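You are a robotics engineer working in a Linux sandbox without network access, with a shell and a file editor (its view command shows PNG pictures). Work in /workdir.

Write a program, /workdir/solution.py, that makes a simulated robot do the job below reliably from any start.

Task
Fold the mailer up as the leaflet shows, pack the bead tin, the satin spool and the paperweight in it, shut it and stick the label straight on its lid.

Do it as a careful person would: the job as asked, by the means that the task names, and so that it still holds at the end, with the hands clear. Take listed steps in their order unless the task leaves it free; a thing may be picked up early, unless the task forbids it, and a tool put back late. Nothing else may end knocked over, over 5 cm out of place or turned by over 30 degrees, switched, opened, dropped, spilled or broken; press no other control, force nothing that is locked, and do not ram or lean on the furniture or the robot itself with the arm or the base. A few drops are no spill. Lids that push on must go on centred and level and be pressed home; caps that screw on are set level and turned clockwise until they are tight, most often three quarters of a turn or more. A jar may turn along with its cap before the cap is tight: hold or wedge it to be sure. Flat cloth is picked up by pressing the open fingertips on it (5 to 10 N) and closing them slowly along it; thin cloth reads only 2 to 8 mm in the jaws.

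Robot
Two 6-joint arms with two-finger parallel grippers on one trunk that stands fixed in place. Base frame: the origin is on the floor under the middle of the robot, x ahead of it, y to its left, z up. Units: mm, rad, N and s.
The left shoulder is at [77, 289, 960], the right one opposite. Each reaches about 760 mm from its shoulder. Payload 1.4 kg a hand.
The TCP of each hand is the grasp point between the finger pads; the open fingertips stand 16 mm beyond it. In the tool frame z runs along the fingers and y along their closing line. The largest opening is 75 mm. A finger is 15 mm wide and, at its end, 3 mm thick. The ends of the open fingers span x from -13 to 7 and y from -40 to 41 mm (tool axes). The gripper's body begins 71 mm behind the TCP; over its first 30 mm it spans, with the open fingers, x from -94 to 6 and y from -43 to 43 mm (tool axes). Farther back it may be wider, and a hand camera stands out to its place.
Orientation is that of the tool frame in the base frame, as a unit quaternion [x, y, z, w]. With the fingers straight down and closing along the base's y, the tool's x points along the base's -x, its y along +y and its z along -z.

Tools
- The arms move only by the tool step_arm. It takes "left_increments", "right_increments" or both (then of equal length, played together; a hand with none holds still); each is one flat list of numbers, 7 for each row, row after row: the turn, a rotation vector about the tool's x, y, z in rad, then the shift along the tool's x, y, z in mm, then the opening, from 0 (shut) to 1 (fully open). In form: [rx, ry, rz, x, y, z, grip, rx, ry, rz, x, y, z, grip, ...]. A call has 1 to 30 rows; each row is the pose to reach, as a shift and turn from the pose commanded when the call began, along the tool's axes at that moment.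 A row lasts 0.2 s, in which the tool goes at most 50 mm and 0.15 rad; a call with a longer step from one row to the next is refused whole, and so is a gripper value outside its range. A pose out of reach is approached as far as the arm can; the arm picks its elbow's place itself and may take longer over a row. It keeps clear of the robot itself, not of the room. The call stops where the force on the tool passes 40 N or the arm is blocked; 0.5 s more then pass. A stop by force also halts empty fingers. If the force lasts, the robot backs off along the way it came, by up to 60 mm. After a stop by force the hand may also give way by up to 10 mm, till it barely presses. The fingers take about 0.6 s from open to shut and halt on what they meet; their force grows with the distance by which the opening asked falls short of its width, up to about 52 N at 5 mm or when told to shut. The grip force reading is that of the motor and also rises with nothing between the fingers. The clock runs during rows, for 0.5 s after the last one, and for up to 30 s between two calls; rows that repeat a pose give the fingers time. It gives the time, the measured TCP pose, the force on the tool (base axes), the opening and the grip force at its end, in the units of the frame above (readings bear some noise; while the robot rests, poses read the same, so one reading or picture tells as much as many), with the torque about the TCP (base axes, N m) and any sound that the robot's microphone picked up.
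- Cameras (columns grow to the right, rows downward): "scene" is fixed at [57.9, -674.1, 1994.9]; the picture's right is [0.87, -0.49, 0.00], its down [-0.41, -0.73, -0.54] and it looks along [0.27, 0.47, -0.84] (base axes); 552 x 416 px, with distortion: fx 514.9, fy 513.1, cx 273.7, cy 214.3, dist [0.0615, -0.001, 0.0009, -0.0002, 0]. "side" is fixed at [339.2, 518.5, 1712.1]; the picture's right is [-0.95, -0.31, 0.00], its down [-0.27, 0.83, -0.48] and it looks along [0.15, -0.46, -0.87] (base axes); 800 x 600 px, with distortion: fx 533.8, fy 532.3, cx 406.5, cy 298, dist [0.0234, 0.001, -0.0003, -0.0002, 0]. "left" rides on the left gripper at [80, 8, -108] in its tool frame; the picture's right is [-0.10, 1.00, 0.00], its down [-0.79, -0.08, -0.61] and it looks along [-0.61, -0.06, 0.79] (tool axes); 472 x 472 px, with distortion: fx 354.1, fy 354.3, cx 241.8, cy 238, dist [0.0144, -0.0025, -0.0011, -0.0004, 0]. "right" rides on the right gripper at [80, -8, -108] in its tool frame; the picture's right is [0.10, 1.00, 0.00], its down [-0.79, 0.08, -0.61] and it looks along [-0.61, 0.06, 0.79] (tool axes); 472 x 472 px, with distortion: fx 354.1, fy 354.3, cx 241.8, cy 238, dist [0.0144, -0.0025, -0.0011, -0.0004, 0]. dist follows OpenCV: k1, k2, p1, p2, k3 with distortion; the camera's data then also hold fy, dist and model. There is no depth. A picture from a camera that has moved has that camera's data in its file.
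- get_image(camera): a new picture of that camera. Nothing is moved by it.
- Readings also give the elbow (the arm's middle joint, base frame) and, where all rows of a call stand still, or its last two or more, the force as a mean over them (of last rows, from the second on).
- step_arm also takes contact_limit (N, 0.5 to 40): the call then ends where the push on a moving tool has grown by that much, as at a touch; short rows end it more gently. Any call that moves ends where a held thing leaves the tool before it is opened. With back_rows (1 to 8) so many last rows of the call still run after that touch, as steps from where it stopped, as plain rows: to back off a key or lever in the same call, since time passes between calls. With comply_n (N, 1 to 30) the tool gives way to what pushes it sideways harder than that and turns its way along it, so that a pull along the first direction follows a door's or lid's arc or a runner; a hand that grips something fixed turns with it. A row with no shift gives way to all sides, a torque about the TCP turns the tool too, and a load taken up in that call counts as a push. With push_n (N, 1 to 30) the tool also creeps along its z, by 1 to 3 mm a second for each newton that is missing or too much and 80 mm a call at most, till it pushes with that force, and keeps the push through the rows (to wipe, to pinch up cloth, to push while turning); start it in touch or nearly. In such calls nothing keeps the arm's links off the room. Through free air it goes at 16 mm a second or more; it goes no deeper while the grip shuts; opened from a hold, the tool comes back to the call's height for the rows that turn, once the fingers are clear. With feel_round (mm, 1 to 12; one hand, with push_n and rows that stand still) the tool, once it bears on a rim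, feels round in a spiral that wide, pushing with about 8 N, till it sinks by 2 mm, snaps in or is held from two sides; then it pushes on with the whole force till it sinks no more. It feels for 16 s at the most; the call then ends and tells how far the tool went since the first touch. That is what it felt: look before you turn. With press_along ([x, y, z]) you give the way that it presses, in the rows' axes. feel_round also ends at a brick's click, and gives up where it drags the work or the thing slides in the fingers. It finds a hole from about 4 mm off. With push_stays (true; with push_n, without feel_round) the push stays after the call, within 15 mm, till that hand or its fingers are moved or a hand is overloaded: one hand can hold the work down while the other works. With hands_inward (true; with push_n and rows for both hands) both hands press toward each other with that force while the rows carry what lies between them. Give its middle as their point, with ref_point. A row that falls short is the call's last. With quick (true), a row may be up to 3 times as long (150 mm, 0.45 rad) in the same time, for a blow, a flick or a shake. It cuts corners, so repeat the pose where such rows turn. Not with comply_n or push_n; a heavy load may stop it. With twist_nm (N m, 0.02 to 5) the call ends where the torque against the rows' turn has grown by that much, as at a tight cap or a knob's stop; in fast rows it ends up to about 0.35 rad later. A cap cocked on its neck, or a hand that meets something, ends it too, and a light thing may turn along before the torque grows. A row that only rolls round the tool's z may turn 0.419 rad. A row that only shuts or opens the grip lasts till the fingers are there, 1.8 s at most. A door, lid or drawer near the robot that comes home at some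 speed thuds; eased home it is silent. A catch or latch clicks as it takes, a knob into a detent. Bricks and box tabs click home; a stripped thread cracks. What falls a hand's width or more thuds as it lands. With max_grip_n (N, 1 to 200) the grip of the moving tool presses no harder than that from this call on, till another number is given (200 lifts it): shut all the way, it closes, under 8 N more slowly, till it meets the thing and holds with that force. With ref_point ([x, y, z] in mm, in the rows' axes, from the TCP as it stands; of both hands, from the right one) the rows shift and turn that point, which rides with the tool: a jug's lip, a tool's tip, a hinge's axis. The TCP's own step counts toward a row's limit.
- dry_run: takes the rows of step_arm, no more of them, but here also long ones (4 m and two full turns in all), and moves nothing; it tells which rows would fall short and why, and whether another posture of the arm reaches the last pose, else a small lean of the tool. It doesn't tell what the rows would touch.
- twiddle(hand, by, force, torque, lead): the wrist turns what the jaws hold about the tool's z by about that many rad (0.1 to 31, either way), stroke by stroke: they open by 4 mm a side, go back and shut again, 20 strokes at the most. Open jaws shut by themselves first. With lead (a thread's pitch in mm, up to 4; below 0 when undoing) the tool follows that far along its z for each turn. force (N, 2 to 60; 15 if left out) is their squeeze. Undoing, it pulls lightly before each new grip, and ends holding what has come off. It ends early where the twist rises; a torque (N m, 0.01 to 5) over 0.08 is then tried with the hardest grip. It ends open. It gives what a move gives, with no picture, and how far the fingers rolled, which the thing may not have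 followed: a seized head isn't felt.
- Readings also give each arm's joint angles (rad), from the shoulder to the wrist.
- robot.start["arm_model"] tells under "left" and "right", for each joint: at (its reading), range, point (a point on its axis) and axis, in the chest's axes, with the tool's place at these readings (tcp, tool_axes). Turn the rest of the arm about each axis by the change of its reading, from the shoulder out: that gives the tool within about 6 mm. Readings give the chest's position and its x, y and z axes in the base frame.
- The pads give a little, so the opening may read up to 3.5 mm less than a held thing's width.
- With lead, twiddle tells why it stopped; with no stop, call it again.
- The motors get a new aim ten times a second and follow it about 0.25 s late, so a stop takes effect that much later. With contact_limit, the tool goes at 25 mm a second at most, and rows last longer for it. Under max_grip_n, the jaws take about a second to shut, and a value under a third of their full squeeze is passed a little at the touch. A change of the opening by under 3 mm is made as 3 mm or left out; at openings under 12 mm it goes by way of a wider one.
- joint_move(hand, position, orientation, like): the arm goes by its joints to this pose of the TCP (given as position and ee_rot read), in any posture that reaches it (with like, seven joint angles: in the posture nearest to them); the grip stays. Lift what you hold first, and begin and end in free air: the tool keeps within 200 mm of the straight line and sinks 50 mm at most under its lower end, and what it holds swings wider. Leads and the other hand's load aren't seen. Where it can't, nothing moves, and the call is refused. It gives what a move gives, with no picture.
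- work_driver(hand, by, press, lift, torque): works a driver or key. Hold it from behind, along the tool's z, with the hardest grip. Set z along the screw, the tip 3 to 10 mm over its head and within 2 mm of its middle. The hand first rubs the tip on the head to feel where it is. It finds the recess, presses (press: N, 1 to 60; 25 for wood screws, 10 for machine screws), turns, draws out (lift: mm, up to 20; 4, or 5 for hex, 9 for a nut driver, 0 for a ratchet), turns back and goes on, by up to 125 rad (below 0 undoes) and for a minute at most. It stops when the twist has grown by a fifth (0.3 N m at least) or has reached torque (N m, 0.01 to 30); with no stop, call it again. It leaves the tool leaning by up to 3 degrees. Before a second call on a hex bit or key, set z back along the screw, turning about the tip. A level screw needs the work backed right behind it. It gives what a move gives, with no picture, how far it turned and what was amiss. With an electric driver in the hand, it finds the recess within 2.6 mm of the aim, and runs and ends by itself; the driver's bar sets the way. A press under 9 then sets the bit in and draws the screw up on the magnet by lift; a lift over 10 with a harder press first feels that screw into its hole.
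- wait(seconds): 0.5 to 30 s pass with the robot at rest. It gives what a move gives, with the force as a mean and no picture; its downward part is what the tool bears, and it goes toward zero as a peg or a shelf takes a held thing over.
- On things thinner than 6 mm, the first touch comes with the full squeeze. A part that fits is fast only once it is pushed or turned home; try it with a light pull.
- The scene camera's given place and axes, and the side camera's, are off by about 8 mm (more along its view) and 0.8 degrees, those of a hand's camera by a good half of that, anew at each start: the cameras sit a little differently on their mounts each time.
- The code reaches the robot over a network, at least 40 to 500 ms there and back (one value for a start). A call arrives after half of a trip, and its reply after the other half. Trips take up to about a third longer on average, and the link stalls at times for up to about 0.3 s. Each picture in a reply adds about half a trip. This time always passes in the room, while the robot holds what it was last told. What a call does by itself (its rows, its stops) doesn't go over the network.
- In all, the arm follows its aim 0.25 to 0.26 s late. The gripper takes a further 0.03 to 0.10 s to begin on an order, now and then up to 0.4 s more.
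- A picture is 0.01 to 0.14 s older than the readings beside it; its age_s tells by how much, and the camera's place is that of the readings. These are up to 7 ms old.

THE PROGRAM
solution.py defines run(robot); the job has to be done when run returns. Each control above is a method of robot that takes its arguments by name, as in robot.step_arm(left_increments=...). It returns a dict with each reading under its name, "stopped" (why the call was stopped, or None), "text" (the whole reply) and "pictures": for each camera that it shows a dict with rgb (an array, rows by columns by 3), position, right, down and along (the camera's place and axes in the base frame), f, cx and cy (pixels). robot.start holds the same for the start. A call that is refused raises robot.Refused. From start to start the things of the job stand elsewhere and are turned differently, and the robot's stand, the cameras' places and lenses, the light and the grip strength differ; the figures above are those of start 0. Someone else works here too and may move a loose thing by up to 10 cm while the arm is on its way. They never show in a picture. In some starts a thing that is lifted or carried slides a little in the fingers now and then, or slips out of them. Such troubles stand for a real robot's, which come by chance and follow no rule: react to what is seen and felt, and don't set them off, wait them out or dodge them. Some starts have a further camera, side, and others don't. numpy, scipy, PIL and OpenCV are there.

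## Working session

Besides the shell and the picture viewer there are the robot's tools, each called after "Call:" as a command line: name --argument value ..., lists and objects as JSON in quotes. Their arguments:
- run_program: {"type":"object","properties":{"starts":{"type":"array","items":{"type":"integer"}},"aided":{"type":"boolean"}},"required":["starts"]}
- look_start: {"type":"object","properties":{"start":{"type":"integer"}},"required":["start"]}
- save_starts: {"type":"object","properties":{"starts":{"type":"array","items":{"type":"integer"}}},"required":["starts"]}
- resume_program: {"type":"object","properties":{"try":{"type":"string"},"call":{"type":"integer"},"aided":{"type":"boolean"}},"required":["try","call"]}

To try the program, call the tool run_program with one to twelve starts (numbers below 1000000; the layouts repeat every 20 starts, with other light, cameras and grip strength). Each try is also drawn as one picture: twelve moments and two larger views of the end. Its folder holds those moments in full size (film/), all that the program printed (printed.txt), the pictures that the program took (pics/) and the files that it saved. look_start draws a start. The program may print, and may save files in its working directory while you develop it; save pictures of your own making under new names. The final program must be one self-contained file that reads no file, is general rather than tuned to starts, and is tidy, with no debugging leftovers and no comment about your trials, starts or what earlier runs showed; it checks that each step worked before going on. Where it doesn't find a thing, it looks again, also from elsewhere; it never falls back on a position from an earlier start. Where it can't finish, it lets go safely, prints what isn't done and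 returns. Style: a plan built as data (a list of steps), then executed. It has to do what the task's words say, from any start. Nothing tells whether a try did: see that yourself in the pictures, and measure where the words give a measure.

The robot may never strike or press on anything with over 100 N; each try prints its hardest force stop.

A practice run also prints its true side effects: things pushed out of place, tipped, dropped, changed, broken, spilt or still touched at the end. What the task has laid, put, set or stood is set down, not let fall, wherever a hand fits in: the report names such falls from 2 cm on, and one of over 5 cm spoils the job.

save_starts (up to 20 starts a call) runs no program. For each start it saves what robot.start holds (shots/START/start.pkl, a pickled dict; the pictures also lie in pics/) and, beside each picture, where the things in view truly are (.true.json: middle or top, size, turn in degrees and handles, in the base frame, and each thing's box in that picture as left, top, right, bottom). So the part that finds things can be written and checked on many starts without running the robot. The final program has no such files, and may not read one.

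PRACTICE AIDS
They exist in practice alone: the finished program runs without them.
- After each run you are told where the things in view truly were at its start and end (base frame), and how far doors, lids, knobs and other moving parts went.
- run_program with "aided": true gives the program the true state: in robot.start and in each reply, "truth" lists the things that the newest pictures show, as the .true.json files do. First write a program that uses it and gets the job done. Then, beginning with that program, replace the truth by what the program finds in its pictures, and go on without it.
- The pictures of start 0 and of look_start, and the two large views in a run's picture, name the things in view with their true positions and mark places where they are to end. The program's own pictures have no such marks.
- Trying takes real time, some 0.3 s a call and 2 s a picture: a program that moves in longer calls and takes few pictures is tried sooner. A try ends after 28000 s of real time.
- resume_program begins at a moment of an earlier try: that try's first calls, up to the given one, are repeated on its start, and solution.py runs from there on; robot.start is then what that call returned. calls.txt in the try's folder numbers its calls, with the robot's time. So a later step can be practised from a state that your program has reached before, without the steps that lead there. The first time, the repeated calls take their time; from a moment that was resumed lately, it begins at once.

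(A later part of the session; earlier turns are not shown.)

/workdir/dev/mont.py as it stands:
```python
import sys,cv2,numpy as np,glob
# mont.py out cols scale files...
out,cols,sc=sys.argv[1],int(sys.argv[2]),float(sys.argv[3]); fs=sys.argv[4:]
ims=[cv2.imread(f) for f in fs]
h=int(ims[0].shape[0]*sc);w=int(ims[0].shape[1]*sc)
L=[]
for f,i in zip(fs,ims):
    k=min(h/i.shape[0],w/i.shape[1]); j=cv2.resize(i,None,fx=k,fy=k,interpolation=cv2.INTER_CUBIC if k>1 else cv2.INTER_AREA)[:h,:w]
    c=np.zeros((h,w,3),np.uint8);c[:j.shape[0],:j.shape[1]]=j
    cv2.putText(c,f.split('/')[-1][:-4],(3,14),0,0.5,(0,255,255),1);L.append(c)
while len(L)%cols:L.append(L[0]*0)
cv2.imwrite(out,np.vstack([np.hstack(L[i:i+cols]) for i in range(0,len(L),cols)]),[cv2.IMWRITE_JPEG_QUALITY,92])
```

```bash
cd /workdir; cat src/50_moves.py; sed -n 1,170p src/60_fold.py
```

```text
    # ------------------------------------------------------------ moving about

    def other(self, arm):
        return self.right if arm is self.left else self.left

    def room(self, arm, rows, angles=None, touching=(), other_rows=None, finger=0, slack=6):
        """For each thing, the room round an arm in each of these rows. The fingers, or one, may meet the touching panels."""
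        centres, radii = balls = arm_balls(arm, rows)
        free = hand_balls(arm.side)[:FINGER_BALLS, 4] * finger >= 0
        room = {name: (thing.distance(centres) - radii).min(axis=1) for name, thing in self.things.items()}
        room["table"] = (centres[..., 2] - radii - TABLE)[:, FINGER_BALLS:].min(axis=1)
        for name, pose in panel_poses(self.box, {**self.angles, **(angles or {})}).items():
            gaps = Slab(pose, PANELS[name][3], 0, CARD).distance(centres) - radii
            gaps[:, :FINGER_BALLS] += slack + 1000 * free * (name in touching)
            room[name] = gaps.min(axis=1)
        sent = arm_balls(arm, rows, sent=True)
        room["stand"] = (PLINTH.distance(sent[0]) - radii).min(axis=1)
        room["trunk"] = (TRUNK.distance(sent[0]) - radii)[:, :-10].min(axis=1)
        if other_rows != []:
            other = self.other(arm)
            other_rows = other_rows or [(other.aim, other.grip, other.wrench)]
            theirs, theirs_sent = arm_balls(other, other_rows), arm_balls(other, other_rows, sent=True)
            room["other arm"] = np.min([gap(balls, theirs), gap(sent, theirs) + 4, gap(balls, theirs_sent) + 4, gap(sent, theirs_sent) + 4], axis=0)
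        return room

    def clearance(self, arm, rows, **options):
        """The least room round an arm along these rows, and what it is to."""
        return min((gaps.min(), name) for name, gaps in self.room(arm, rows, **options).items())

    def travel(self, arm, pose, opening=None):
        """Take a hand through free air to a pose, by the first way that leaves room."""
        def aside(p, back, up, *level):
            return p.shifted(vec(*level or (0, 0), up) - back * p.R[:, 2])

        here, rng, ways = arm.goal, np.random.default_rng(0), [[]]
        for shift in ((0, 60), (70, 0), (50, 80), (0, 150)):
            ways += [[aside(here, *shift)], [aside(pose, *shift)], [aside(here, *shift), aside(pose, *shift)]]
        for i in range(90):
            out, back = (aside(p, *rng.uniform((0, 0, -70, -90), (70, 110, 40, 90))) for p in (here, pose))
            ways.append([[out], [back], [out, back], [out, self.rest_pose(arm), back]][i % 4])
        best = (-np.inf, None, None)
        for way in ways:
            q, joints = arm.posture(way + [pose])
            if joints[-1] < 0.03:
                raise Failed(f"the {arm.name} hand cannot reach {pose.p.round()}")
            if joints[:-1].min(initial=1) > 0.05:
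                rows = arm.sweep_joints(*q, opening=opening)
                room = self.room(arm, rows)
                lack = {name: (gaps - np.minimum(16, self.ramp(arm, rows, gaps))).min() for name, gaps in room.items()}
                best = max(best, (min(lack.values()), min(lack, key=lack.get), rows), key=lambda b: b[0])
                if best[0] > -2:
                    break
        if best[0] < -2: LOG('   travel', arm.name, round(best[0]), best[1])
        self.play({arm: best[2]})

    def ramp(self, arm, rows, gaps):
        """The room that a way should leave in each row: what it has at its ends, and more with the distance from them."""
        tips = arm.chain(np.array([row[0] for row in rows]))[0]
        return np.minimum(*[gaps[end] + 0.1 * np.linalg.norm(tips - tips[end], axis=1) for end in (0, -1)])

    def crease(self, name, along=0.0):
        """A crease's frame as it stands now, moved along the crease."""
        return panel_poses(self.box, self.angles)[PANELS[name][0]] * crease_frame(name) * Pose((0, along, 0))

    def key_rows(self, arm, keys):
        """Rows for a list of Keys, and the least room that the joints have in them."""
        q, room = arm.posture([key.pose for key in keys])
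        return [(a, key.opening / OPENING, key.press.wrench(key.pose)) for a, key in zip(q, keys)], room

    def rate(self, arm, keys, touching):
        """How much room a stroke leaves, and to what."""
        rows, joints = self.key_rows(arm, keys)
        if joints.min() < 0.04:
            return -100.0, "reach"
        return min([(joints.min() * 150, "joints")] + [self.clearance(arm, [row], angles=key.angles, touching=touching, other_rows=[])
                                                       for row, key in zip(rows, keys)])

    def pins(self, spots, down, work):
        """Keys in which fingertips bear on one of these spots, each with how near the work comes to shifting it."""
        leans = [(0, 0)] + [(lean, towards) for lean in (18, 36) for towards in range(0, 360, 45)]
        hands = [(hand(yaw, *lean), 0) for yaw in range(-120, 121, 30) for lean in leans]
        hands += [(hand(yaw) @ turn(Y, lean), opening) for yaw in range(-135, 136, 15) for lean in (-30, -15, 0, 15, 30, 42) for opening in PINS]
        keys = [Key(Pose((x, y, CARD + 6 * abs(R[2, 0]) + 2.7 * abs(R[2, 1])), R), opening) for x, y in spots for R, opening in hands]
        tips = np.array([key.pose(np.outer((-0.5, 0.5), Y) * key.opening) for key in keys])
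        on_card = np.min([Slab(Pose(), PANELS[name][3], -99, 99).distance(tips) for name in self.lying(work)], axis=0).max(axis=1) < -7
        places, forces = np.array([key.pose(key.press.at) for key in work]), np.array([key.press.force for key in work])
        strain = np.abs(np.cross(places - self.box(tips.mean(axis=1))[:, None], forces)[..., 2]).max(axis=1)
        strain /= down * np.array([20 + key.opening / 2 for key in keys])
        for wall in (name for name in PANELS if PANELS[name][0] == "floor"):
            edge = self.crease(wall)
            lifting = (np.cross(places - edge.p, forces) @ edge.R[:, 1]).max()
            strain = np.maximum(strain, lifting / (160 + 0.7 * down * np.maximum(0, -edge.inv()(self.box(tips))[..., 0]).mean(axis=1)))
        return [(Key(self.box * keys[i].pose, keys[i].opening), strain[i]) for i in np.nonzero(on_card & (strain < 1.15))[0]]

    def pinches(self, arm):
        """Keys in which a hand takes the standing front wall by its faces, as for pins."""
        keys = [self.astride("front wall", (-106, arm.side * y), turn(Y, -90) @ hand(yaw) @ turn(Y, lean), {"front wall": 86}, 22)
                for y in (0, 18, 35, 50) for yaw in (-90, 90) for lean in (-30, -15, 0, 15, 30, 45)]
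        for key in keys:
            key.pinch = True
        return [(key, 0.0) for key in keys]

    def lying(self, work):
        """The panels that stay flat on the table during a stroke."""
        poses = panel_poses(self.box, {**self.angles, **next(key for key in work if key.peak).angles})
        return [name for name, pose in poses.items() if pose(np.c_[PANELS[name][3], np.zeros(len(PANELS[name][3]))])[:, 2].max() < TABLE + 4]

    def best_pin(self, arm, spots, down, work):
        """How well, and in what Key, a hand can best hold the mailer while the other works: at a spot, or else by the front wall."""
        options = self.pins(spots, down, work) if spots else self.pinches(arm)
        if not options:
            return -np.inf, None
        rows, joints = self.key_rows(arm, [key.backed(up) for up in (0, 45) for key, _ in options])
        fit = np.nonzero(joints.reshape(2, -1).min(axis=0) > 0.1)[0]
        if not len(fit):
            return -np.inf, None
        keys, strain = zip(*[options[i] for i in fit])
        hardest = max(work, key=lambda key: np.linalg.norm(key.press.force[:2]))
        rows = [(*rows[i][:2], self.bracing(key.pose, down, hardest).wrench(key.pose)) for i, key in zip(fit, keys)]
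        work_rows, touching = self.key_rows(self.other(arm), work)[0], self.lying(work) + ["front wall"] * (not spots)
        rooms = [self.room(arm, rows, key.angles, touching, [] if i else work_rows, slack=0) for i, key in enumerate(work[::4] + [key for key in work if key.peak])]
        room = np.min([gaps for room in rooms for gaps in room.values()], axis=0)
        score = np.minimum(room, 16) + 0.05 * room - 6 * np.array(strain)
        score -= [10 * (1 + key.pose.R[2, 2]) + 0.08 * max(0, arm.side * (self.box.p[1] - key.pose.p[1])) for key in keys]
        best = score.argmax()
        P = self.box.inv() * keys[best].pose; LOG('   pin', arm.name, P.p, keys[best].opening, P.R[:, 0], P.R[:, 2], 'twist', round(strain[best], 2), min((round(g[best]), n) for r in rooms for n, g in r.items()))
        return score[best], keys[best]

    def bracing(self, pose, down, key):
        """What a pinning hand presses with, so as to take most of what the other hand pushes with."""
        push = key.press.force * vec(1, 1, 0)
        share = np.clip(1 - 0.35 * down / (np.linalg.norm(push) + 1e-6), 0.4, 1)
        return Press(-down * Z - share * push, torque=-share * np.cross(key.pose(key.press.at) - pose.p, push) * Z)

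    # ------------------------------------------------------------ ways to fold

    def follow(self, arm, keys, step=4.0):
        """Play a stroke; the other hand, if it pins the mailer, braces against it."""
        rows = {arm: arm.line(*[stop for key in keys for stop in (key.opening, key.press, key.pose)], step=step)}
        if self.down:
            holder = self.other(arm)
            rows[holder], pose = [], holder.goal
            for q, _, wrench in rows[arm]:
                brace = self.bracing(pose, self.down, Key(Pose(arm.true_chain(q)[0]), 0, Press(wrench[:3])))
                rows[holder].append((holder.aim, holder.grip, brace.wrench(pose)))
        return self.play(rows)

    def pin(self, arm, key, down):
        """Hold the mailer down with the fingertips."""
        self.travel(arm, key.backed(45).pose, key.opening)
        self.move(arm, key.backed(8).pose, step=10)
        if key.pinch:
            self.move(arm, key.pose, key.pose, 0.0, *[key.pose] * 4, step=4)
        self.move(arm, key.pose, Press(-down * Z), key.pose, key.pose, step=3)
        self.down = down

    def unpin(self, arm, key):
        if key.pinch:
            self.move(arm, Press(), arm.goal, arm.goal, key.opening, *[arm.goal] * 3)
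        self.move(arm, Press(), arm.goal, arm.goal.shifted(6 * Z), arm.goal.shifted(-45 * arm.goal.R[:, 2]), step=8)
        self.down = 0

    def catch_key(self, name, along, length, R, angle, out=0.0, up=0.0, squeeze=0.0, down=0.0, lift=0.0):
        """The outer fingertip of the open hand against a panel's far edge. R is given in the crease's frame."""
        crease, opening = self.crease(name, along), 24.0
        corner = vec(-6 * np.sign(R[2, 0]) * min(1, 7 * abs(R[2, 0])), opening / 2 * np.sign(R[0, 1]), 0)
        radial = vec(cosd(angle), 0, sind(angle))
        edge = length * radial + vec(out, 0, up - CARD / 2 + 2.7 * abs(R[2, 1]))
        force = lift * np.cross(radial, Y) - squeeze * radial - down * Z
        return Key(crease * Pose(edge - R @ corner, R), opening, Press(crease.R @ force, corner), {name: angle})

    def touch_keys(self, name, spot, Rs, opening, finger, angles, moment=0.0, about=None):
        """For each of these turns of the hand, the Key with a fingertip (0: both) at a spot of a panel, where it touches
        the face or its rim, and presses so as to turn the crease named by about. A moment below 0 is one on the inner face."""
        poses = panel_poses(self.box, {**self.angles, **angles})
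        panel, crease = poses[name], poses[PANELS[about or name][0]] * crease_frame(about or name)
        way = np.copysign(1, moment)
        panel = panel * Pose((0, 0, CARD * (way < 0)), np.diag([1, 1, way]))
        points, directions = np.hstack([finger_edges(opening, side) for side in ((finger,) if finger else (-1, 1))])
        face = COVER if name == "lid" and self.angles["tuck"] < 20 else PANELS[name][3]
        tip, outline, each = vec(0, opening / 2 * finger, 0), Slab(Pose(), face, -99, 99), np.arange(len(Rs))
        local = vec(*spot, 0) + (points - tip) @ Rs.swapaxes(1, 2) @ panel.R
        beyond = local[..., :2] @ outline.normals.T - outline.offsets
        heights = np.where(beyond.max(axis=2) <= 0, local[..., 2], -1000)
        first, near = heights.argmax(axis=1), heights > heights.max(axis=1, keepdims=True) - 0.3
        places, at = panel((*spot, 0)) - np.outer(heights[each, first], panel.R[:, 2]) - Rs @ tip, near @ points / near.sum(axis=1)[:, None]
        places[:, 2] = np.maximum(places[:, 2], TABLE - (Rs[:, 2] @ points.T).min(axis=1))
        rims = np.cross(Z, outline.normals[beyond[each, first].argmax(axis=1)] @ np.eye(2, 3)) @ panel.R.T
        across = unit(np.cross(rims, (Rs @ directions[first, :, None])[..., 0]))
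        normals = np.where(points[first, 2:] < 0, across * np.sign(across @ panel.R[:, 2:]), panel.R[:, 2])
        levers = way * np.cross(places + (Rs @ at[..., None])[..., 0] - crease.p, crease.R[:, 1])
        slants = np.degrees(np.arccos(np.clip((normals * unit(levers)).sum(axis=1), -1, 1)))
        ways = unit(normals + 0.22 * unit(levers))
        forces = ways * abs(moment) / np.maximum((ways * levers).sum(axis=1), 0.4 * np.linalg.norm(levers, axis=1))[:, None]
        return [Key(Pose(p, R), opening, Press(f, a), angles, slant) for p, R, f, a, slant in zip(places, Rs, forces, at, slants)]

    def best_turns(self, arm, stages, touching, finger, other_rows, depth):
        """From Keys for each stage of a stroke, choose one a stage: with room, square to the panel, and turning little."""
        totals, paths, last = None, None, None
        for keys in stages:
            keys = [key for key in keys if key.slant < 58 and key.press.at[2] > -depth and key.pose((0, 0, -85))[2] > TABLE + 25]
            rows, joints = self.key_rows(arm, keys) if keys else ([], np.zeros(0))
            fit = np.nonzero(joints > 0.08)[0]
            if not len(fit):
                return np.inf, None
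            keys, rows = [keys[i] for i in fit], [rows[i] for i in fit]
            room = np.min([120 * joints[fit], *self.room(arm, rows, keys[0].angles, touching, other_rows, finger).values()], axis=0)
            costs = np.maximum(0, 22 - room) ** 2 / 12 + [max(0, key.slant - 15) ** 2 / 90 + (key.press.at[2] / 12) ** 2 for key in keys]
            q = np.array([row[0] for row in rows])
            if paths is None:
                totals, paths = costs, [[key] for key in keys]
            else:
                change = (((q[:, None] - last)[..., 3:] / 0.3) ** 2).sum(axis=2)
                both = totals + change + 0.1 * change ** 2
                totals, paths = costs + both.min(axis=1), [paths[i] + [key] for i, key in zip(both.argmin(axis=1), keys)]
            last = q
        return totals.min() / len(stages), paths[totals.argmin()]

    def push_keys(self, arm, name, spot, about, peak, grip, bends, touching, other_rows):
        """A stroke that folds a crease up to the peak and lets it spring back: (cost, keys). Panels between bend under load."""
        start = self.angles[about]
        moment = strength(about) * (1 if peak > start else -0.4)

        def keys_at(Rs, a, load):
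            angles = {about: a, **bends(a, load)}
            return self.touch_keys(name, spot, Rs, *grip, angles, float(load) * moment, about)

        radius = crease_frame(about).inv()((*spot, 0))[0]
        angles = self.to_and_fro(start, peak, max(7, np.degrees(10 / radius)))
        marks = np.linspace(min(angles)[0], max(angles)[0], 3 + int(abs(peak - start) / 28))
        loads = np.interp(marks, *np.transpose(sorted(angles[:np.argmax([load for _, load in angles]) + 1])))
        cost, path = self.best_turns(arm, [keys_at(self.box.R @ HANDS, *state) for state in zip(marks, loads)], touching, grip[1], other_rows, 15 if "ear" in name else 32)
        if path is None:
            return cost, None
        turns = Slerp(marks, Rotation.from_matrix([key.pose.R for key in path]))
        keys = [keys_at(turns([a]).as_matrix(), a, load)[0] for a, load in angles]
        keys[[a for a, _ in angles].index(peak)].peak = True
        return cost + max(0, 8 - self.rate(arm, keys, touching)[0]) ** 2 / 12, keys

    def push(self, places, about, peak, pin_spots, grips=((0, 0),), bends=lambda a, load: {}, also=(), dwell=0, down=14.0):
        """Fold a crease by pushing at one of these (arm, panel, spot), while the other hand pins the mailer."""
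        tried = [(*self.push_keys(arm, name, spot, about, peak, grip, bends, [name, *also], []), arm, name, spot, grip)
                 for arm, name, spot in places for grip in grips]
        best = (np.inf,)
        for cost, keys, arm, name, spot, grip in sorted(tried, key=lambda t: t[0])[:6]:
            if cost + 2 < best[0]:
                holder = self.other(arm)
                score, pin = self.best_pin(holder, pin_spots, down, keys)
                if pin and score < 8:
                    cost, keys = self.push_keys(arm, name, spot, about, peak, grip, bends, [name, *also], self.key_rows(holder, [pin])[0])
                    score, pin = self.best_pin(holder, pin_spots, down, keys) if keys else (-np.inf, None)
                best = min(best, (cost + max(0, 16 - score) ** 2 / 20, arm, keys, pin, name, grip, score), key=lambda b: b[0])
        LOG('  push', about, round(peak), [round(t[0], 1) for t in tried], best[0], best[4:], best[0] < 99 and (best[1].name, self.rate(best[1], best[2], [best[4], *also]), 'slant', [round(k.slant) for k in best[2][2::3]]))
        if best[0] > 60:
            raise Failed(f"there is no room to fold the {about}")
        self.perform(*best[1:4], down, dwell)

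    def stroke(self, options, touching, spots, down=14.0):
        """Of these (arm, keys), play the one that leaves most room, while the other hand pins the mailer at one of the spots."""
        rated = sorted(((*self.rate(arm, keys, touching), i) for i, (arm, keys) in enumerate(options)), key=lambda r: -min(r[0], 16) + 0.01 * r[2])
        best = (-np.inf,)
        for room, what, i in rated[:5]:
            if min(room, 16) > best[0] + 2 and room > -20:
                arm, keys = options[i]
                score, pin = self.best_pin(self.other(arm), spots, down, keys)
                best = max(best, (min(room, score, 16), i, pin, room, what), key=lambda b: b[0])
        LOG('  stroke', touching, best[:2], best[3:], [(round(r[0]), r[1], r[2]) for r in rated[:6]])
        if best[0] < -8:
            raise Failed(f"there is no room to fold the {touching[0]}")
        self.perform(*options[best[1]], best[2], down)

    def enter(self, arm, keys):
        """Begin a stroke. If it begins by catching an edge, do that till the edge stays on the fingertip. Tells which Key is next."""
        held = [i + 1 for i, key in enumerate(keys) if key.holds]
        for _ in range(5):
            self.travel(arm, keys[0].pose, keys[0].opening)
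            if not held:
                return 1
            self.follow(arm, keys[1:held[0]]); show(self,'caught',arm)
            if np.linalg.norm(arm.pose.p - arm.goal.p) < 14:
                return held[0]
            self.move(arm, arm.goal.shifted(20 * Z), Press(), arm.goal.shifted(25 * Z), step=8)
        raise Failed("the card's edge keeps slipping off the finger")

    def track(self, arm, keys):
        """Play a stroke a little at a time, and aim off by what the fingertips are found to miss. Tells how far off."""
        off = np.zeros(3)
        parts = np.array_split(np.array(keys), (len(keys) + 1) // 2)
        for i, part in enumerate(parts + [keys[-1:] * 2] * 3):
            self.follow(arm, [key.aimed(off) for key in part]); (i % PARTS == 0 or i >= len(parts) - 1) and show(self,str([round(v) for k,v in (part[-1].angles or {}).items()][:2]),arm)
            miss, way = part[-1].pose.p - arm.pose.p, unit(part[-1].press.force)
            if i >= len(parts) - 1 and miss @ way < 2.5:
                break
            off = off + 0.7 * miss
            across = off - off @ way * way
            off = np.clip(off @ way, -15, 40) * way + across / max(1, np.linalg.norm(across) / 14)
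        return off

    def perform(self, arm, keys, pin, down, dwell=0):
        """Pin the mailer, play a stroke with a pause at its peak, and take both hands away."""
        holder, top = self.other(arm), [key.peak for key in keys].index(True) + 1
        self.pin(holder, pin, down); show(self,'pin',holder)
        off = self.track(arm, keys[self.enter(arm, keys):top])
```

```bash
cd /workdir; sed -n 171,400p src/60_fold.py; cat dev/help.py; cat build.sh chk.sh last.sh
```

```text
        if dwell:
            self.read(self.robot.wait(seconds=dwell))
        rest = [key.aimed(off * 0.5 ** (i + 1)) for i, key in enumerate(keys[top:])]
        if DEEP:
            for k in range(0,8,2): self.follow(arm, rest[k:k+2], step=7); show(self,'shut',arm)
            rest = rest[8:]
        self.follow(arm, rest, step=7); show(self,'off')
        self.angles.update({name: max(self.angles[name], rest_after(a)) for name, a in keys[top - 1].angles.items()})
        self.travel(arm, self.rest_pose(arm))
        self.unpin(holder, pin)
        self.travel(holder, self.rest_pose(holder))

    def to_and_fro(self, start, peak, short=8.0):
        """Angles up from a little short of where a crease rests and back to short of where it will, with the share of its full load."""
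        if peak < start:
            out = [(a, np.clip((a - start) / (peak - start), 0, 1)) for a in np.linspace(start + short, peak, 6)]
            return out + out[-2:0:-1]
        rest = max(start, rest_after(peak))
        up = np.linspace(start - short if start else 0, peak, 2 + int((peak - start) / 11))
        back = np.linspace(peak, rest - short, 3 + int((peak - rest) / 14))[1:]
        return [(a, np.clip((a - start) / (peak_for(start) - start), 0, 1)) for a in up] + [(a, max(0, (a - rest) / (peak - rest))) for a in back]

    def lift_keys(self, name, along, length, R, peak):
        """Catch a flat panel's far edge with a fingertip, lift it till it takes a set, and let it down again."""
        key, lift = partial(self.catch_key, name, along, length, R), strength(name) / length
        keys = [key(0, 5, 30), key(0, 5, 5), key(0, 5), key(0, 5, 0, 0, 4), key(0, 0, 0, 11, 4), key(0, 0, 0, 11, 4)]
        for a in np.arange(0, peak + 1, 7):
            keys.append(key(a, 0, 0, np.interp(a, (0, 7, 30, 60), (9, 8, 5.5, 2.5)), 0, lift * min(1, a / 14)))
            keys[-1].holds, keys[-1].peak = a == 21, a == peak
        rest = rest_after(peak)
        return keys + [key(a, 0, 0, 2) for a in np.linspace(peak, rest, 4)[1:]] + [key(rest), key(rest, 7)]

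    def around(self, keys, away):
        """A stroke with its way in from above and its way out."""
        return [keys[0].shifted(away + 30 * Z), keys[0].shifted(away), *keys, keys[-1].shifted(away), keys[-1].shifted(away + 30 * Z)]

    def astride(self, name, spot, R, angles, opening=0.0, force=(0, 0, 0)):
        """The Key with the pads either side of a panel's spot. R is given in the flat blank's frame."""
        panel = panel_poses(self.box, {**self.angles, **angles})[name]
        return Key(panel * Pose(vec(*spot, CARD / 2) - R @ PAD, R), opening, Press(panel.R @ force, PAD), angles)

    def handle_keys(self, wall, ear, tilt, spins, peak):
        """Lift an ear, pinch it, raise the wall by it, and leave the ear flat again."""
        (x, y), crease = np.sign(PANELS[ear][1]), self.crease(ear)
        spot, start, keys = (x * 95, y * 112), self.angles[ear], []

        def leaning(lean, spin=0):
            return turn(Y, lean) @ hand(-90 * y) @ turn(Y, x * spin)

        def pinch(a, e, spin, load=0.0, opening=0.0):
            force = turn(X, -y * e) @ Z * load * strength(wall) / 41
            return self.astride(ear, spot, crease_frame(ear).R @ leaning(90, spin), {wall: a, ear: e}, opening, force)

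        if start < 10:
            start, keys = 8, self.lift_keys(ear, 11 * x * y, 50.4, leaning(10), 28)
            keys[10].peak = False
        for t in np.linspace(0, 1, 6):
            a, R = start - 8 + t * (tilt + 8 - start), leaning(10 + t * (80 - tilt))
            keys += self.touch_keys(ear, crease_frame(ear)((47 - 12 * t, (11 - 18 * t) * x * y, 0))[:2], (crease.R @ R)[None], 24, np.sign(R[0, 1]), {ear: a}, min(1, 2 * t) * strength(ear))
            if len(keys) == 1:
                keys = self.around(keys, 4 * crease.R[:, 0])[:3]
        low = self.angles[wall]
        near = pinch(low, tilt, spins[0], opening=14)
        keys += [near.shifted(near.pose.R[:, 1] * 5 * np.sign(near.pose.R[2, 1]))] + [pinch(low, tilt, spins[0])] * 4
        flat = 0
        for a, load in self.to_and_fro(low, peak, -4)[1:]:
            flat = max(flat, (a - low) / (peak - low))
            keys.append(pinch(a, tilt - (tilt + 12) * flat ** 1.5, spins[0] + (spins[1] - spins[0]) * flat, load))
            keys[-1].peak = a == peak
        free = pinch(a, 0, spins[1], opening=20)
        return keys + [pinch(a, 0, spins[1]), free, free, free.shifted(-45 * free.pose.R[:, 2])]

    def start_wall(self, wall):
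        """Raise a flat wall part way by one of its ears."""
        ears = [f"{side} {wall.split()[0]} ear" for side in ("left", "right")]
        x = np.sign(PANELS[wall][1][0])
        options = [(arm, self.handle_keys(wall, ear, tilt, spins, 100)) for tilt in (48, 58) for spins in product((20, 0), (45, 60, 75, 30)) for arm, ear in zip(self.arms, ears)]
        self.stroke(options, ears + [wall], [(x * u, v) for u in (35, 22, 10, -10) for v in (-70, -45, -20, 0, 20, 45, 70)], 16)

    def flap_spots(self):
        return [(x, s * y) for x in (-15, 15) for y in (40, 130, 160, 185) for s in (-1, 1)]

    def raise_front(self, peak, dwell=0):
        places = [(arm, "front wall", (-101, y)) for arm in self.arms for y in (-28, 28)]
        self.push(places, "front wall", peak, self.flap_spots(), ((24, 1), (24, -1)), dwell=dwell, down=20)

    def lift_back(self, peak):
        """Push at the tuck flap, as long as the lid hangs over the back wall."""
        places = [(arm, "lid", (x, arm.side * 55)) for arm in self.arms for x in (238, 250)]
        self.push(places, "back wall", peak, self.flap_spots(), bends=lambda a, load: {"lid": self.angles["lid"] + 8 * load}, also=["tuck"])

    def raise_back(self, peak, dwell=0):
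        """Push at the lid's root. The lid comes to lie on the front wall, which bends it back."""
        def bends(a, load):
            root, front = HALF_X + WALL * cosd(a), self.angles["front wall"]
            over = np.degrees(np.arctan2(WALL * (sind(front) - sind(a)) + 3, -HALF_X - WALL * cosd(front) - root)) % 360
            return {"lid": min(self.angles["lid"], over - a) if a > 120 else self.angles["lid"]}

        places = [(arm, "lid", (x, arm.side * y)) for arm in self.arms for x, y in ((130, 62), (142, 62), (130, 40))]
        self.push(places, "back wall", peak, self.flap_spots(), bends=bends, also=["left lid wing", "right lid wing"], dwell=dwell, down=18)

    def fold_ear(self, ear, peak, dwell=0):
        """Push at the ear's foot, where that does not tip its wall."""
        x, y = np.sign(PANELS[ear][1])
        self.push([(arm, ear, (x * 63, y * 127)) for arm in self.arms], ear, peak, self.flap_spots(), dwell=dwell, down=12)

    def flap_angles(self, side, outer, rolled):
        return {side + " outer wall": outer, side + " wall top": rolled / 2, side + " inner wall": rolled / 2}

    def start_side(self, side):
        """Catch a side flap's far edge and crease its inner wall."""
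        s, inner = 1 if side == "left" else -1, side + " inner wall"
        strokes = [self.lift_keys(inner, along, 61.4, turn(Y, 10) @ hand(-90 * s), 77) for along in (0, -12, 12)]
        self.stroke([(getattr(self, side), keys + [keys[-1].backed(45)]) for keys in strokes], [inner], self.flap_spots(), 16)

    def roll_keys(self, side, x, pitch):
        """Push a side flap up and over with the inner finger, then pinch it home against the outer one."""
        s, inner, outer = 1 if side == "left" else -1, side + " inner wall", side + " outer wall"
        low, bent, crease = self.angles[outer], self.angles[inner] + self.angles[side + " wall top"], self.crease(outer)
        states = [(low, bent - 10, 0), (low, bent, 0), (low, bent + 10, 0.5)] + [(a, bent + 22, 1) for a in np.linspace(low + 2, 91, 3 + int((91 - low) / 9))]
        keys = []
        for a, b, load in states + [(91, b, 1) for b in np.arange(180, states[-1][1] + 4, -8)[::-1]]:
            lean = np.interp(a + b, (45, 120, 195, 245), (34, 20, 18, 0))
            R = crease.R @ turn(Y, lean) @ hand(-90 * s) @ turn(Y, np.interp(a, (5, 70), (0, -pitch)))
            finger = -np.sign((crease.R.T @ R)[0, 1])
            spot = np.interp(a, (5, 70), (x / 2, x)), s * np.interp(a + b, (40, 70, 140, 185, 215, 270), (207, 198, 198, 207, 207, 192))
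            key, = self.touch_keys(inner, spot, R[None], 0, finger, self.flap_angles(side, a, b), load * strength(outer), outer if a < 91 else inner)
            tip, reach = key.pose.p, (0.5 - crease.inv()(key.pose.p)[0]) / cosd(lean)
            key.opening = np.interp(a + b, (70, 140), (14, 60)) if a < 91 else min(72, reach + np.interp(b, (80, 100), (15, 0)))
            key.press.at[1] += key.opening / 2 * finger
            key.pose.p = tip - R @ vec(0, key.opening / 2 * finger, 0)
            if a == 91:
                key.press.force = key.press.force * Z - 2.3 * crease.R[:, 0]
            keys.append(key)
        keys[-1].peak = True
        shut, free = (Key(keys[-1].pose, opening, angles=keys[-1].angles) for opening in (0, 26))
        return [keys[0].backed(35), keys[0].backed(15)] + keys + [shut] * 6 + [free] * 3 + [free.shifted(45 * Z - 25 * free.pose.R[:, 2])]

    def roll_side(self, side):
        self.stroke([(getattr(self, side), self.roll_keys(side, x, pitch)) for x in (-18, -26, -10) for pitch in (20, 26, 32)],
                    [f"{side} {name}" for name in ("inner wall", "wall top", "outer wall", "front ear", "back ear")], None, 8)

    def slide(self, target):
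        """Slide the mailer over the table, with two fingertips on each of its side flaps."""
        start, keys = self.box, {}
        for arm in self.arms:
            grips = [Pose((0, arm.side * y, CARD + 6 * abs(R[2, 0])), R) for y in (115, 135, 180, 200) for yaw in range(-120, 121, 15)
                     for R in (hand(yaw) @ turn(Y, lean) for lean in (0, 15, -15, 30))]
            scores = []
            for self.box in (target, start):
                rows, joints = self.key_rows(arm, [Key(self.box * grip, PINS[1]).backed(up) for up in (0, 45) for grip in grips])
                scores += [joints * 100, *self.room(arm, rows, touching=[n for n in PANELS if "wall" in n and arm.name in n], other_rows=[]).values()]
            scores = np.minimum(np.reshape(scores, (-1, len(grips))).min(axis=0), 20) - [10 * grip.R[2, 2] + 0.02 * abs(grip.p[1]) for grip in grips]
            keys[arm] = grips[scores.argmax()]
            LOG('  slide', arm.name, scores.max(), keys[arm].p, keys[arm].R[:, 1], keys[arm].R[:, 2])
        for arm, grip in keys.items():
            self.pin(arm, Key(start * grip, PINS[1]), 6)
        count = 2 + int(max(np.linalg.norm((target * grip).p - (start * grip).p) for grip in keys.values()) / 4)
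        rows = {}
        for arm, grip in keys.items():
            way = [start.towards(target, t) * grip for t in np.linspace(0, 1, count)]
            rows[arm] = arm.line(Press(2.5 * unit(way[-1].p - way[0].p) - 6 * Z), *way, way[-1])
        self.play(rows)
        for _ in range(3):
            lags = {arm: ((target * grip).p - arm.pose.p) * vec(1, 1, 0) for arm, grip in keys.items()}
            LOG('   lag', *lags.values())
            if np.linalg.norm(list(lags.values()), axis=1).max() > 3:
                self.play({arm: arm.line(*[arm.goal.shifted(lag)] * 2, step=4) for arm, lag in lags.items()})
        self.play({arm: arm.line(Press(-6 * Z), *[Pose((*arm.pose.p[:2], arm.goal.p[2]), arm.goal.R)] * 2, step=5) for arm in self.arms})
        self.box = target
        for arm in self.arms:
            self.unpin(arm, Key(arm.goal, PINS[1]))
            self.travel(arm, self.rest_pose(arm))


import pickle, os, base64, zlib, traceback
np.set_printoptions(precision=1, suppress=True, linewidth=200)
RESUME = None
PARTS = 3
def LOG(*a):
    print(*a, file=open('log.txt', 'a'))
class Proxy:
    def __init__(s, r, n=0):
        s.r, s.n, s.start, s.Refused = r, n, r.start, r.Refused; s.mark = 0; s.truth = {}; s.fresh = set(); s.note(r.start); s.npic = 0
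    def note(s, r):
        if 'truth' in r:
            s.fresh = {t['name'] for t in r['truth']}
            for t in r['truth']: s.truth[t['name']] = dict(t, seen=s.n)
    def __getattr__(s, k):
        def f(*a, **kw):
            r = getattr(s.r, k)(*a, **kw); s.n += 1; s.note(r)
            if k == 'get_image': s.lastpic = r
            if 'text' in r:
                odd = [l for l in r['text'].split('\n') if l and not l.startswith(('t:', 'left_', 'right_', 'chest', 'left joints', 'right joints', 'taken'))]
                if odd or r.get('stopped'): LOG('   call', s.n, odd, r.get('stopped'))
            return r
        return f
def _plain(o):
    if isinstance(o, Pose): return ('__pose', o.p, o.R)
    if isinstance(o, Camera): return None
    if isinstance(o, Slab): return ('__slab', _plain(vars(o)))
    if isinstance(o, dict): return {k: _plain(v) for k, v in o.items() if not isinstance(k, Arm)}
    if isinstance(o, list): return [_plain(v) for v in o]
    return o
def _rich(o):
    if isinstance(o, tuple) and len(o) == 2 and isinstance(o[0], str) and o[0] == '__slab':
        b = Slab.__new__(Slab); vars(b).update(_rich(o[1])); return b
    if isinstance(o, tuple) and len(o) == 3 and isinstance(o[0], str) and o[0] == '__pose': return Pose(o[1], o[2])
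    if isinstance(o, dict): return {k: _rich(v) for k, v in o.items()}
    if isinstance(o, list): return [_rich(v) for v in o]
    return o
def state(j):
    return dict(n=j.robot.n, job=_plain({k: v for k, v in vars(j).items() if k not in ('robot', 'reply', 'left', 'right', 'arms')}), arms=[_plain(vars(a)) for a in j.arms])
def ckpt(j, name):
    pickle.dump(state(j), open(f'ck_{name}.pkl', 'wb')); LOG('== ckpt', name, 'call', j.robot.n, 't', j.reply['t'])
def load_state(j, S):
    j.arms = []
    for d in S['arms']:
        a = Arm.__new__(Arm); a.wrench = np.zeros(6); vars(a).update(_rich(d)); j.arms.append(a)
    j.angles = dict.fromkeys(PANELS, 0.0); j.things = {}; j.down = 0
    j.left, j.right = j.arms; vars(j).update(_rich(S['job']))
def begin(robot):
    if RESUME is None:
        j = Job(Proxy(robot)); j.resumed = False; return j
    S = pickle.loads(zlib.decompress(base64.b64decode(RESUME)))
    j = Job.__new__(Job); j.robot = Proxy(robot, S['n']); load_state(j, S); j.resumed = True
    j.reply = robot.start if 't' in robot.start else {'t': 0}
    return j
SHORT = {'left': 'L', 'right': 'R', 'front': 'f', 'back': 'b', 'wall': 'w', 'ear': 'e', 'outer': 'o', 'inner': 'i', 'top': 't', 'lid': 'lid', 'wing': 'wg'}
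def hinges(j):
    T = j.robot.truth
    if 'mailer' not in T: return ''
    m = T['mailer']
    return "M%.0f,%.0f,%.0f" % tuple(m['centre']) + f" {m['yaw']+90:.0f} t{m['tilt']} " + ' '.join(''.join(SHORT.get(w, w) for w in n.split()[1:]) + f"={t['now']:.1f}" for n, t in T.items() if 'now' in t and n in j.robot.fresh and changed(n, t['now']))
_was = {}
def changed(n, v):
    if abs(v - _was.get(n, 0)) < .9: return False
    _was[n] = v; return True
def show(j, tag, *arms):
    if tag == 'off': j.robot.mark = j.robot.n
    s = ''
    for a in arms:
        B = j.box.inv(); s += f" {a.name[0]} at{B(a.pose.p)} err{B.R @ (a.pose.p - a.goal.p)} felt{B.R @ a.felt} op{a.opening}"
    LOG(f'{j.robot.n} {tag}{s} | {hinges(j)}'.replace('[ ', '[').replace('  ', ' '))
def snap(j, tag, *names):
    out = []
    for n in names or ('side',):
        c = j.picture(n); im = c.rgb
        if n in j.fixed:
            u, v = c.at(j.fixed[n]).project(j.box((30, 0, 50))); r = c.focal[0] * 260 / np.linalg.norm(j.fixed[n].p - j.box.p); k = 236 / r
            im = cv2.warpAffine(im, np.array([[k, 0, 236 - k * u], [0, k, 236 - k * v]]), (472, 472), flags=cv2.INTER_CUBIC)
        cv2.imwrite(f's{j.robot.n:03d}_{tag}_{n}.png', im[..., ::-1]); out.append(c)
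    LOG(f'{j.robot.n} snap {tag} | {hinges(j)}')
    return out
def run(robot):
    j = begin(robot)
    try:
        experiment(j)
    except Exception:
        LOG(traceback.format_exc()[-900:]); print('EXC')
def tru(j, name):
    return j.robot.truth['mailer ' + name]['now']
def sync(j):
    """box pose from the truth (the model's frame is off the true one by a fixed pose)"""
    m = j.robot.truth['mailer']; T = flat(*m['centre'][:2], m['yaw'] + 90)
    if not hasattr(j, 'off'): j.off = j.box * T.inv()
    j.box = j.off * T
    for n, t in j.robot.truth.items():
        if 'now' in t and t['seen'] >= j.robot.mark: j.angles[n[7:].replace(' flap', '').replace('lid tuck','tuck')] = t['now']
def slide_to(j, x, y, yaw):
    for _ in range(3):
        sync(j); T = j.off * flat(x, y, yaw); D = j.box.inv() * T
        if np.linalg.norm(D.p) < 12 and abs(D.yaw) < 4: break
        j.slide(T)
        if MOCK: break
    sync(j)
MOCK = False
LAYOUTS = [([473, 375, -3], [479, -275, -8]), ([316, 414, -6], [378, -198, 14]), ([380, 499, 4], [388, -188, 157]), ([433, 442, -23], [382, -226, 15]), ([407, 473, -7], [390, -173, 14]), ([422, 376, -17], [450, -258, 9]), ([467, 346, -11], [420, -302, 3]), ([371, 490, 2], [297, -200, -4]), ([314, 480, -26], [359, -187, -12]), ([464, 511, -30], [463, -103, 0]), ([373, 363, 13], [370, -294, 8]), ([374, 392, -7], [361, -253, 2]), ([413, 430, 10], [455, -244, 155]), ([498, 459, -29], [474, -177, 18]), ([408, 413, -17], [398, -209, 16]), ([474, 324, 5], [427, -343, 0]), ([389, 331, 23], [328, -302, 4]), ([381, 425, 34], [303, -222, -16]), ([432, 378, -24], [430, -289, 3]), ([338, 528, -5], [374, -119, 7])]
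def true_things(j, n):
    f, b = LAYOUTS[n % 20]; off = getattr(j, 'off', Pose())
    j.things = dict(feeder=block(off * flat(*f), 62, 62, 76), board=block(off * flat(*b), 130, 60, 28))
def pname(n): return n[7:].replace(' flap', '')
def sync(j):
    m = j.robot.truth['mailer']; T = flat(*m['centre'][:2], m['yaw'] + 90)
    if not hasattr(j, 'off'): j.off = j.box * T.inv()
    j.box = j.off * T
    seen = {pname(n): t for n, t in j.robot.truth.items() if 'now' in t and t['seen'] >= j.robot.mark}
    for n, t in seen.items(): j.angles[n] = t['now']
    def up(n): return [] if n == 'floor' else [n] + up(PANELS[n][0])
    miss = sorted({p for n in seen for p in up(n)} - set(seen))
    if miss:
        def f(v):
            P = panel_poses(T, {**j.angles, **dict(zip(miss, v))}); out = [(v - [j.angles[k] for k in miss]) * .05]
            for n, t in seen.items():
                o = np.array(PANELS[n][3]); out.append(P[n]((*(o.min(0) + o.max(0)) / 2, 1.1)) - t['centre'])
            return np.concatenate(out)
        j.angles.update(zip(miss, least_squares(f, [j.angles[k] for k in miss], loss='soft_l1').x))
    LOG('  state', ' '.join(''.join(SHORT.get(w, w) for w in n.split()) + f"={a:.0f}" + '?' * (n not in seen) for n, a in j.angles.items() if abs(a) > 3))
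def S(j,tag,ck=False,**mock):
    snap(j,tag); sync(j)
    if MOCK: j.angles.update({k.replace('_',' '):v for k,v in mock.items()})
    if ck: ckpt(j,tag)
DEEP=False
#!/bin/bash
# build.sh exp.py [run checkpoint] : library + dev helpers + experiment
cd /workdir; cat src/[0-8]*.py dev/help.py "$1" > solution.py
if [ -n "$2" ]; then python3 - "$2" "$3" >> solution.py <<'P'
import sys,pickle,base64,zlib,glob
f=glob.glob(f'runs/{sys.argv[1]}*/ck_{sys.argv[2]}.pkl');assert len(f)==1,f
b=open(f[0],'rb').read();print('\nRESUME =',repr(base64.b64encode(zlib.compress(b))))
print('resume',f[0].split('/')[1],'call',pickle.loads(b)['n'],file=sys.stderr)
P
fi
python3 -m py_compile solution.py
#!/bin/bash
# chk.sh exp run ckpt : build and mock
cd /workdir; ./build.sh "$@" && python3 dev/mock.py ${S:-14} && grep -E "${G:-stroke|slide|travel}" /tmp/mock/log.txt | sed -E 's/np.float64//g; s/\(([-0-9]+\.[0-9])[0-9]+\)/\1/g' | cut -c1-${W:-170}
#!/bin/bash
# last.sh [cols scale] : log and montage of the last run
cd /workdir; d=$(ls -d runs/* | tail -1); date +%T; echo $d; sed -E "s/np.float64//g; s/([0-9]\.[0-9])[0-9]{4,}/\1/g" $d/log.txt | sed -E "s/\| M[0-9,]+ -?[0-9]+ t0/|/; s/ op0.0//; s/\[ /[/g; s/  +/ /g" | grep -vE "${X:-^   pin }" | cut -c1-${W:-170} | tail -n ${N:-60}
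rm -f v/m.jpg; ls $d/s*_*.png >/dev/null 2>&1 && python3 dev/mont.py v/m.jpg ${1:-4} ${2:-0.85} $(ls $d/s[0-9]*.png)
```

View /workdir/runs/064_start14/film.png

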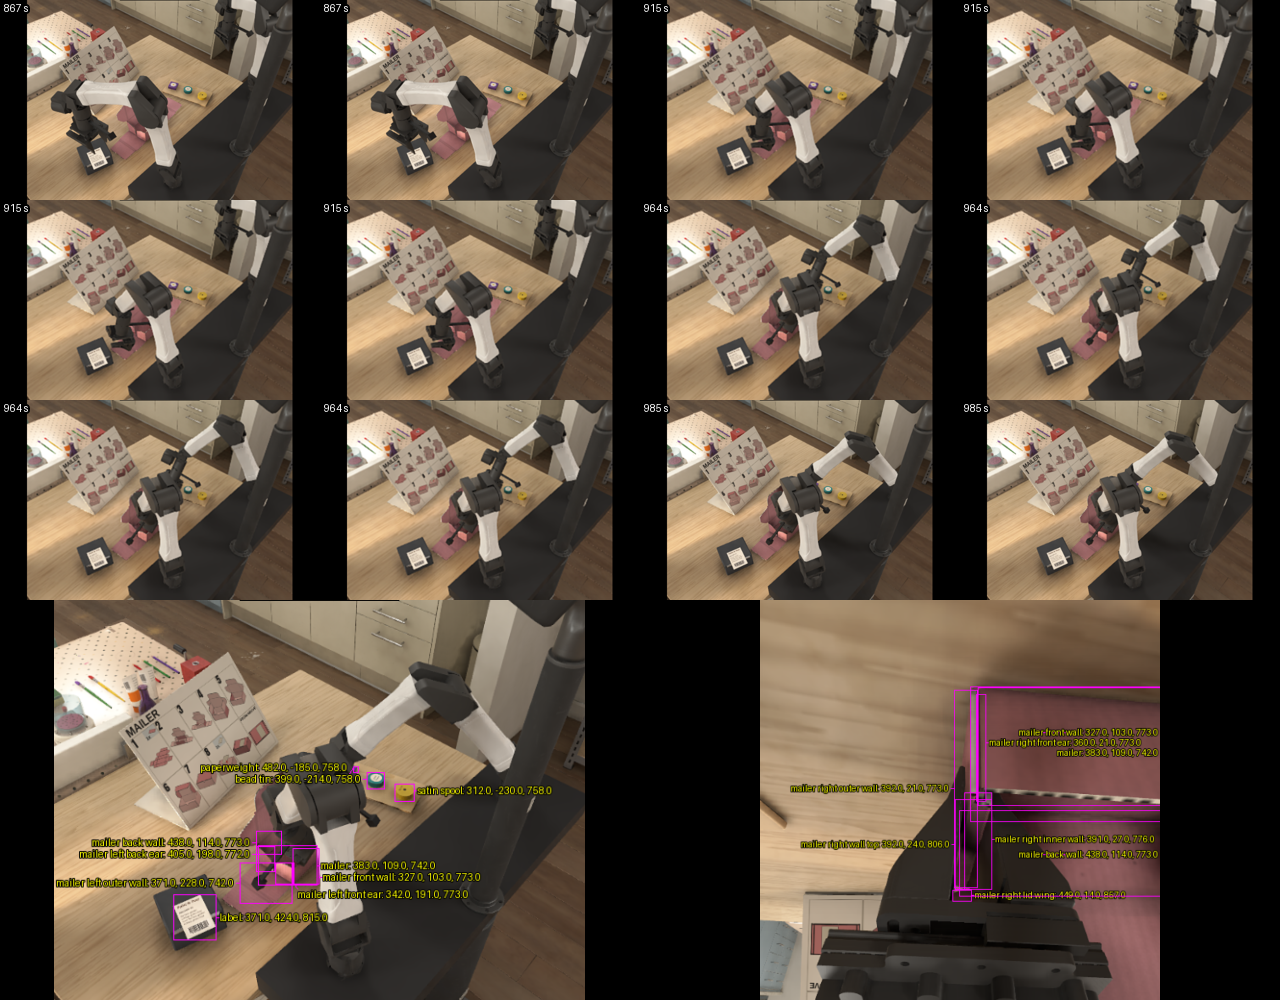

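```bash
cd /workdir; ls runs/064_start14 runs/064_start14/film; tail -5 runs/064_start14/calls.txt | cut -c1-400; grep -n "Riw\|Rwt" runs/063_start14/log.txt | tail -22 | cut -c1-200
```

```text
runs/064_start14:
calls.txt
film
film.png
log.txt
pics
printed.txt
solution.py

runs/064_start14/film:
00_867s.png
01_867s.png
02_915s.png
03_915s.png
04_915s.png
05_915s.png
06_964s.png
07_964s.png
08_964s.png
09_964s.png
10_985s.png
11_985s.png
339 979.0 s step_arm
340 980.7 s step_arm
341 981.8 s step_arm
342 982.8 s step_arm
343 984.7 s step_arm
5:303 [35] off[0. 0. 0.] r at[ -0.9 -198.6  37.8] err[-0.9 -2.3 -0.2] felt[0.2 5.9 -2.2] op24.4 | M385,108,741 5 t0 Riw=13.2 Rwt=13.6 Row=3.6
6:306 [77] off[1.3 3.9 -1.6] r at[ -0.3 -158.4  66.5] err[-1.6 -2.6 5.7] felt[0.8 3.7 -4.5] op24.2 | M385,108,741 5 t0 Riw=15.7 Rwt=59.6 Row=-0.0
7:307 off | M385,108,741 5 t0 Riw=3.9 Rwt=27.2
9:  state fw=92 bw=81 Lfe=86 Lbe=86 Rfe=88 Rbe=89 Rwt=27 Riw=4
17:  state fw=92 bw=90 Lfe=86 Lbe=86 Rfe=88 Rbe=89 Rwt=27? Riw=4?
23:328 [0, 21, 21] off[0.2 2.6 -4.7] r at[-13.4 -205.  18.3] err[-0.5 0.  0.3] felt[0.2 0.3 0.7] op14.0 | M386,108,742 5 t0 Riw=5.0 Rwt=32.2 Row=2.4
24:329 [9, 27, 27] off[0.4 0.8 -1.6] r at[-10.8 -185.2  45.1] err[2.7 2.5 1.2] felt[-0.3 0.7 -0.2] op13.8 | M386,108,742 5 t0 bw=88.8 Riw=8.8 Rwt=44.8 Row=9.1
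25:330 [24, 27, 27] off[-1.8 -1.5 -1.3] r at[-13.2 -172.6  64.7] err[5.4 -0.1 0.1] felt[-0.7 1.3 0.3] op18.9 | M386,108,742 5 t0 Riw=10.3 Rwt=50.7 Row=17.4
26:331 [39, 27, 27] off[-4.3 -0.4 -0.4] r at[-17.8 -154.  82. ] err[6.3 1.7 1.4] felt[-1.3 0.5 0.9] op28.5 | M386,108,742 5 t0 Riw=11.3 Rwt=54.3 Row=31.9
27:332 [54, 27, 27] off[-5.7 -1.3 -1.1] r at[-23.7 -136.3  91.3] err[4.8 1.6 1.7] felt[-0.7 0.9 -0. ] op38.4 | M386,108,742 5 t0 Rwt=56.1 Row=44.6
28:333 [69, 27, 27] off[-5.1 -1.5 -1.5] r at[-26.7 -114.6  94.6] err[4.1 2.6 1.6] felt[-0.7 0.5 -0.3] op48.3 | M386,108,742 5 t0 Rwt=57.1 Row=59.2
29:334 [84, 27, 27] off[-4.4 -2.3 -1.6] r at[-26.5 -92.8 91.4] err[3.9 3.5 2.3] felt[-0.8 -0.1 -0.3] op58.2 | M386,108,742 5 t0 Rwt=56.1 Row=74.6
30:335 [91, 30, 30] off[-4.1 -3.1 -2. ] r at[-27.6 -73.  82.3] err[2.5 5.9 0.4] felt[-0.8 -0. -1.1] op57.3 | M386,108,742 5 t0 Rfe=89.4 Rwt=58.3 Row=85.7
31:336 [91, 38, 38] off[-3. -5. -0.9] r at[-27.3 -68.9 72.4] err[1.6 7.3 1.5] felt[-0.5 -0.1 -1.9] op67.4 | M386,108,742 5 t0 Riw=12.3 Rwt=63.2 Row=90.0
32:337 [91, 46, 46] off[-2. -6.6 -1.3] r at[-27.6 -66.  58.2] err[0.5 4.7 0.4] felt[-0.6 -0. -1.3] op64.4 | M386,108,742 5 t0 Riw=23.4 Rwt=69.0
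34:339 [91, 62, 62] off[-0.1 -4.2 -9. ] r at[-26.5 -65.9 31.1] err[-0.4 2.5 3.7] felt[1.  2.4 -4.3] op50.1 | M386,108,741 5 t0 fw=91.4 Riw=62.2 Rwt=67.7
35:340 [91, 70, 70] off[0.2 -3. -5.3] r at[-26.6 -70.8 26.7] err[-0.8 2.1 0.6] felt[0.5 2. -2.5] op38.4 | M386,108,741 5 t0 Riw=77.1
36:341 [91, 78, 78] off[0.6 -2.3 -2. ] r at[-26.5 -77.6 24.8] err[-1.1 0.7 -2.3] felt[0.2 1.9 -0.9] op25.1 | M386,108,741 5 t0 Riw=92.7
37:342 [91, 86, 86] off[1. -1.2 1. ] r at[-27.5 -82.8 24.3] err[-2.4 0.1 -5.7] felt[-0.  2.1 0.1] op12.9 | M386,108,741 5 t0 Riw=108.2
38:343 [91, 90, 90] off[2. -0.4 4.3] r at[-27.5 -84.4 26.8] err[-3.5 0.2 -7.5] felt[-0.2 1.6 1.5] op9.2 | M387,108,742 5 t0 Riw=114.7 Rwt=65.1
39:344 off | M387,108,742 5 t0 bw=87.7 Rfe=88.4 Riw=63.1 Rwt=38.2 Row=51.5
41:  state fw=92 bw=88 Lfe=86 Lbe=86 Rfe=88 Rbe=90 Row=51 Rwt=38 Riw=63
```

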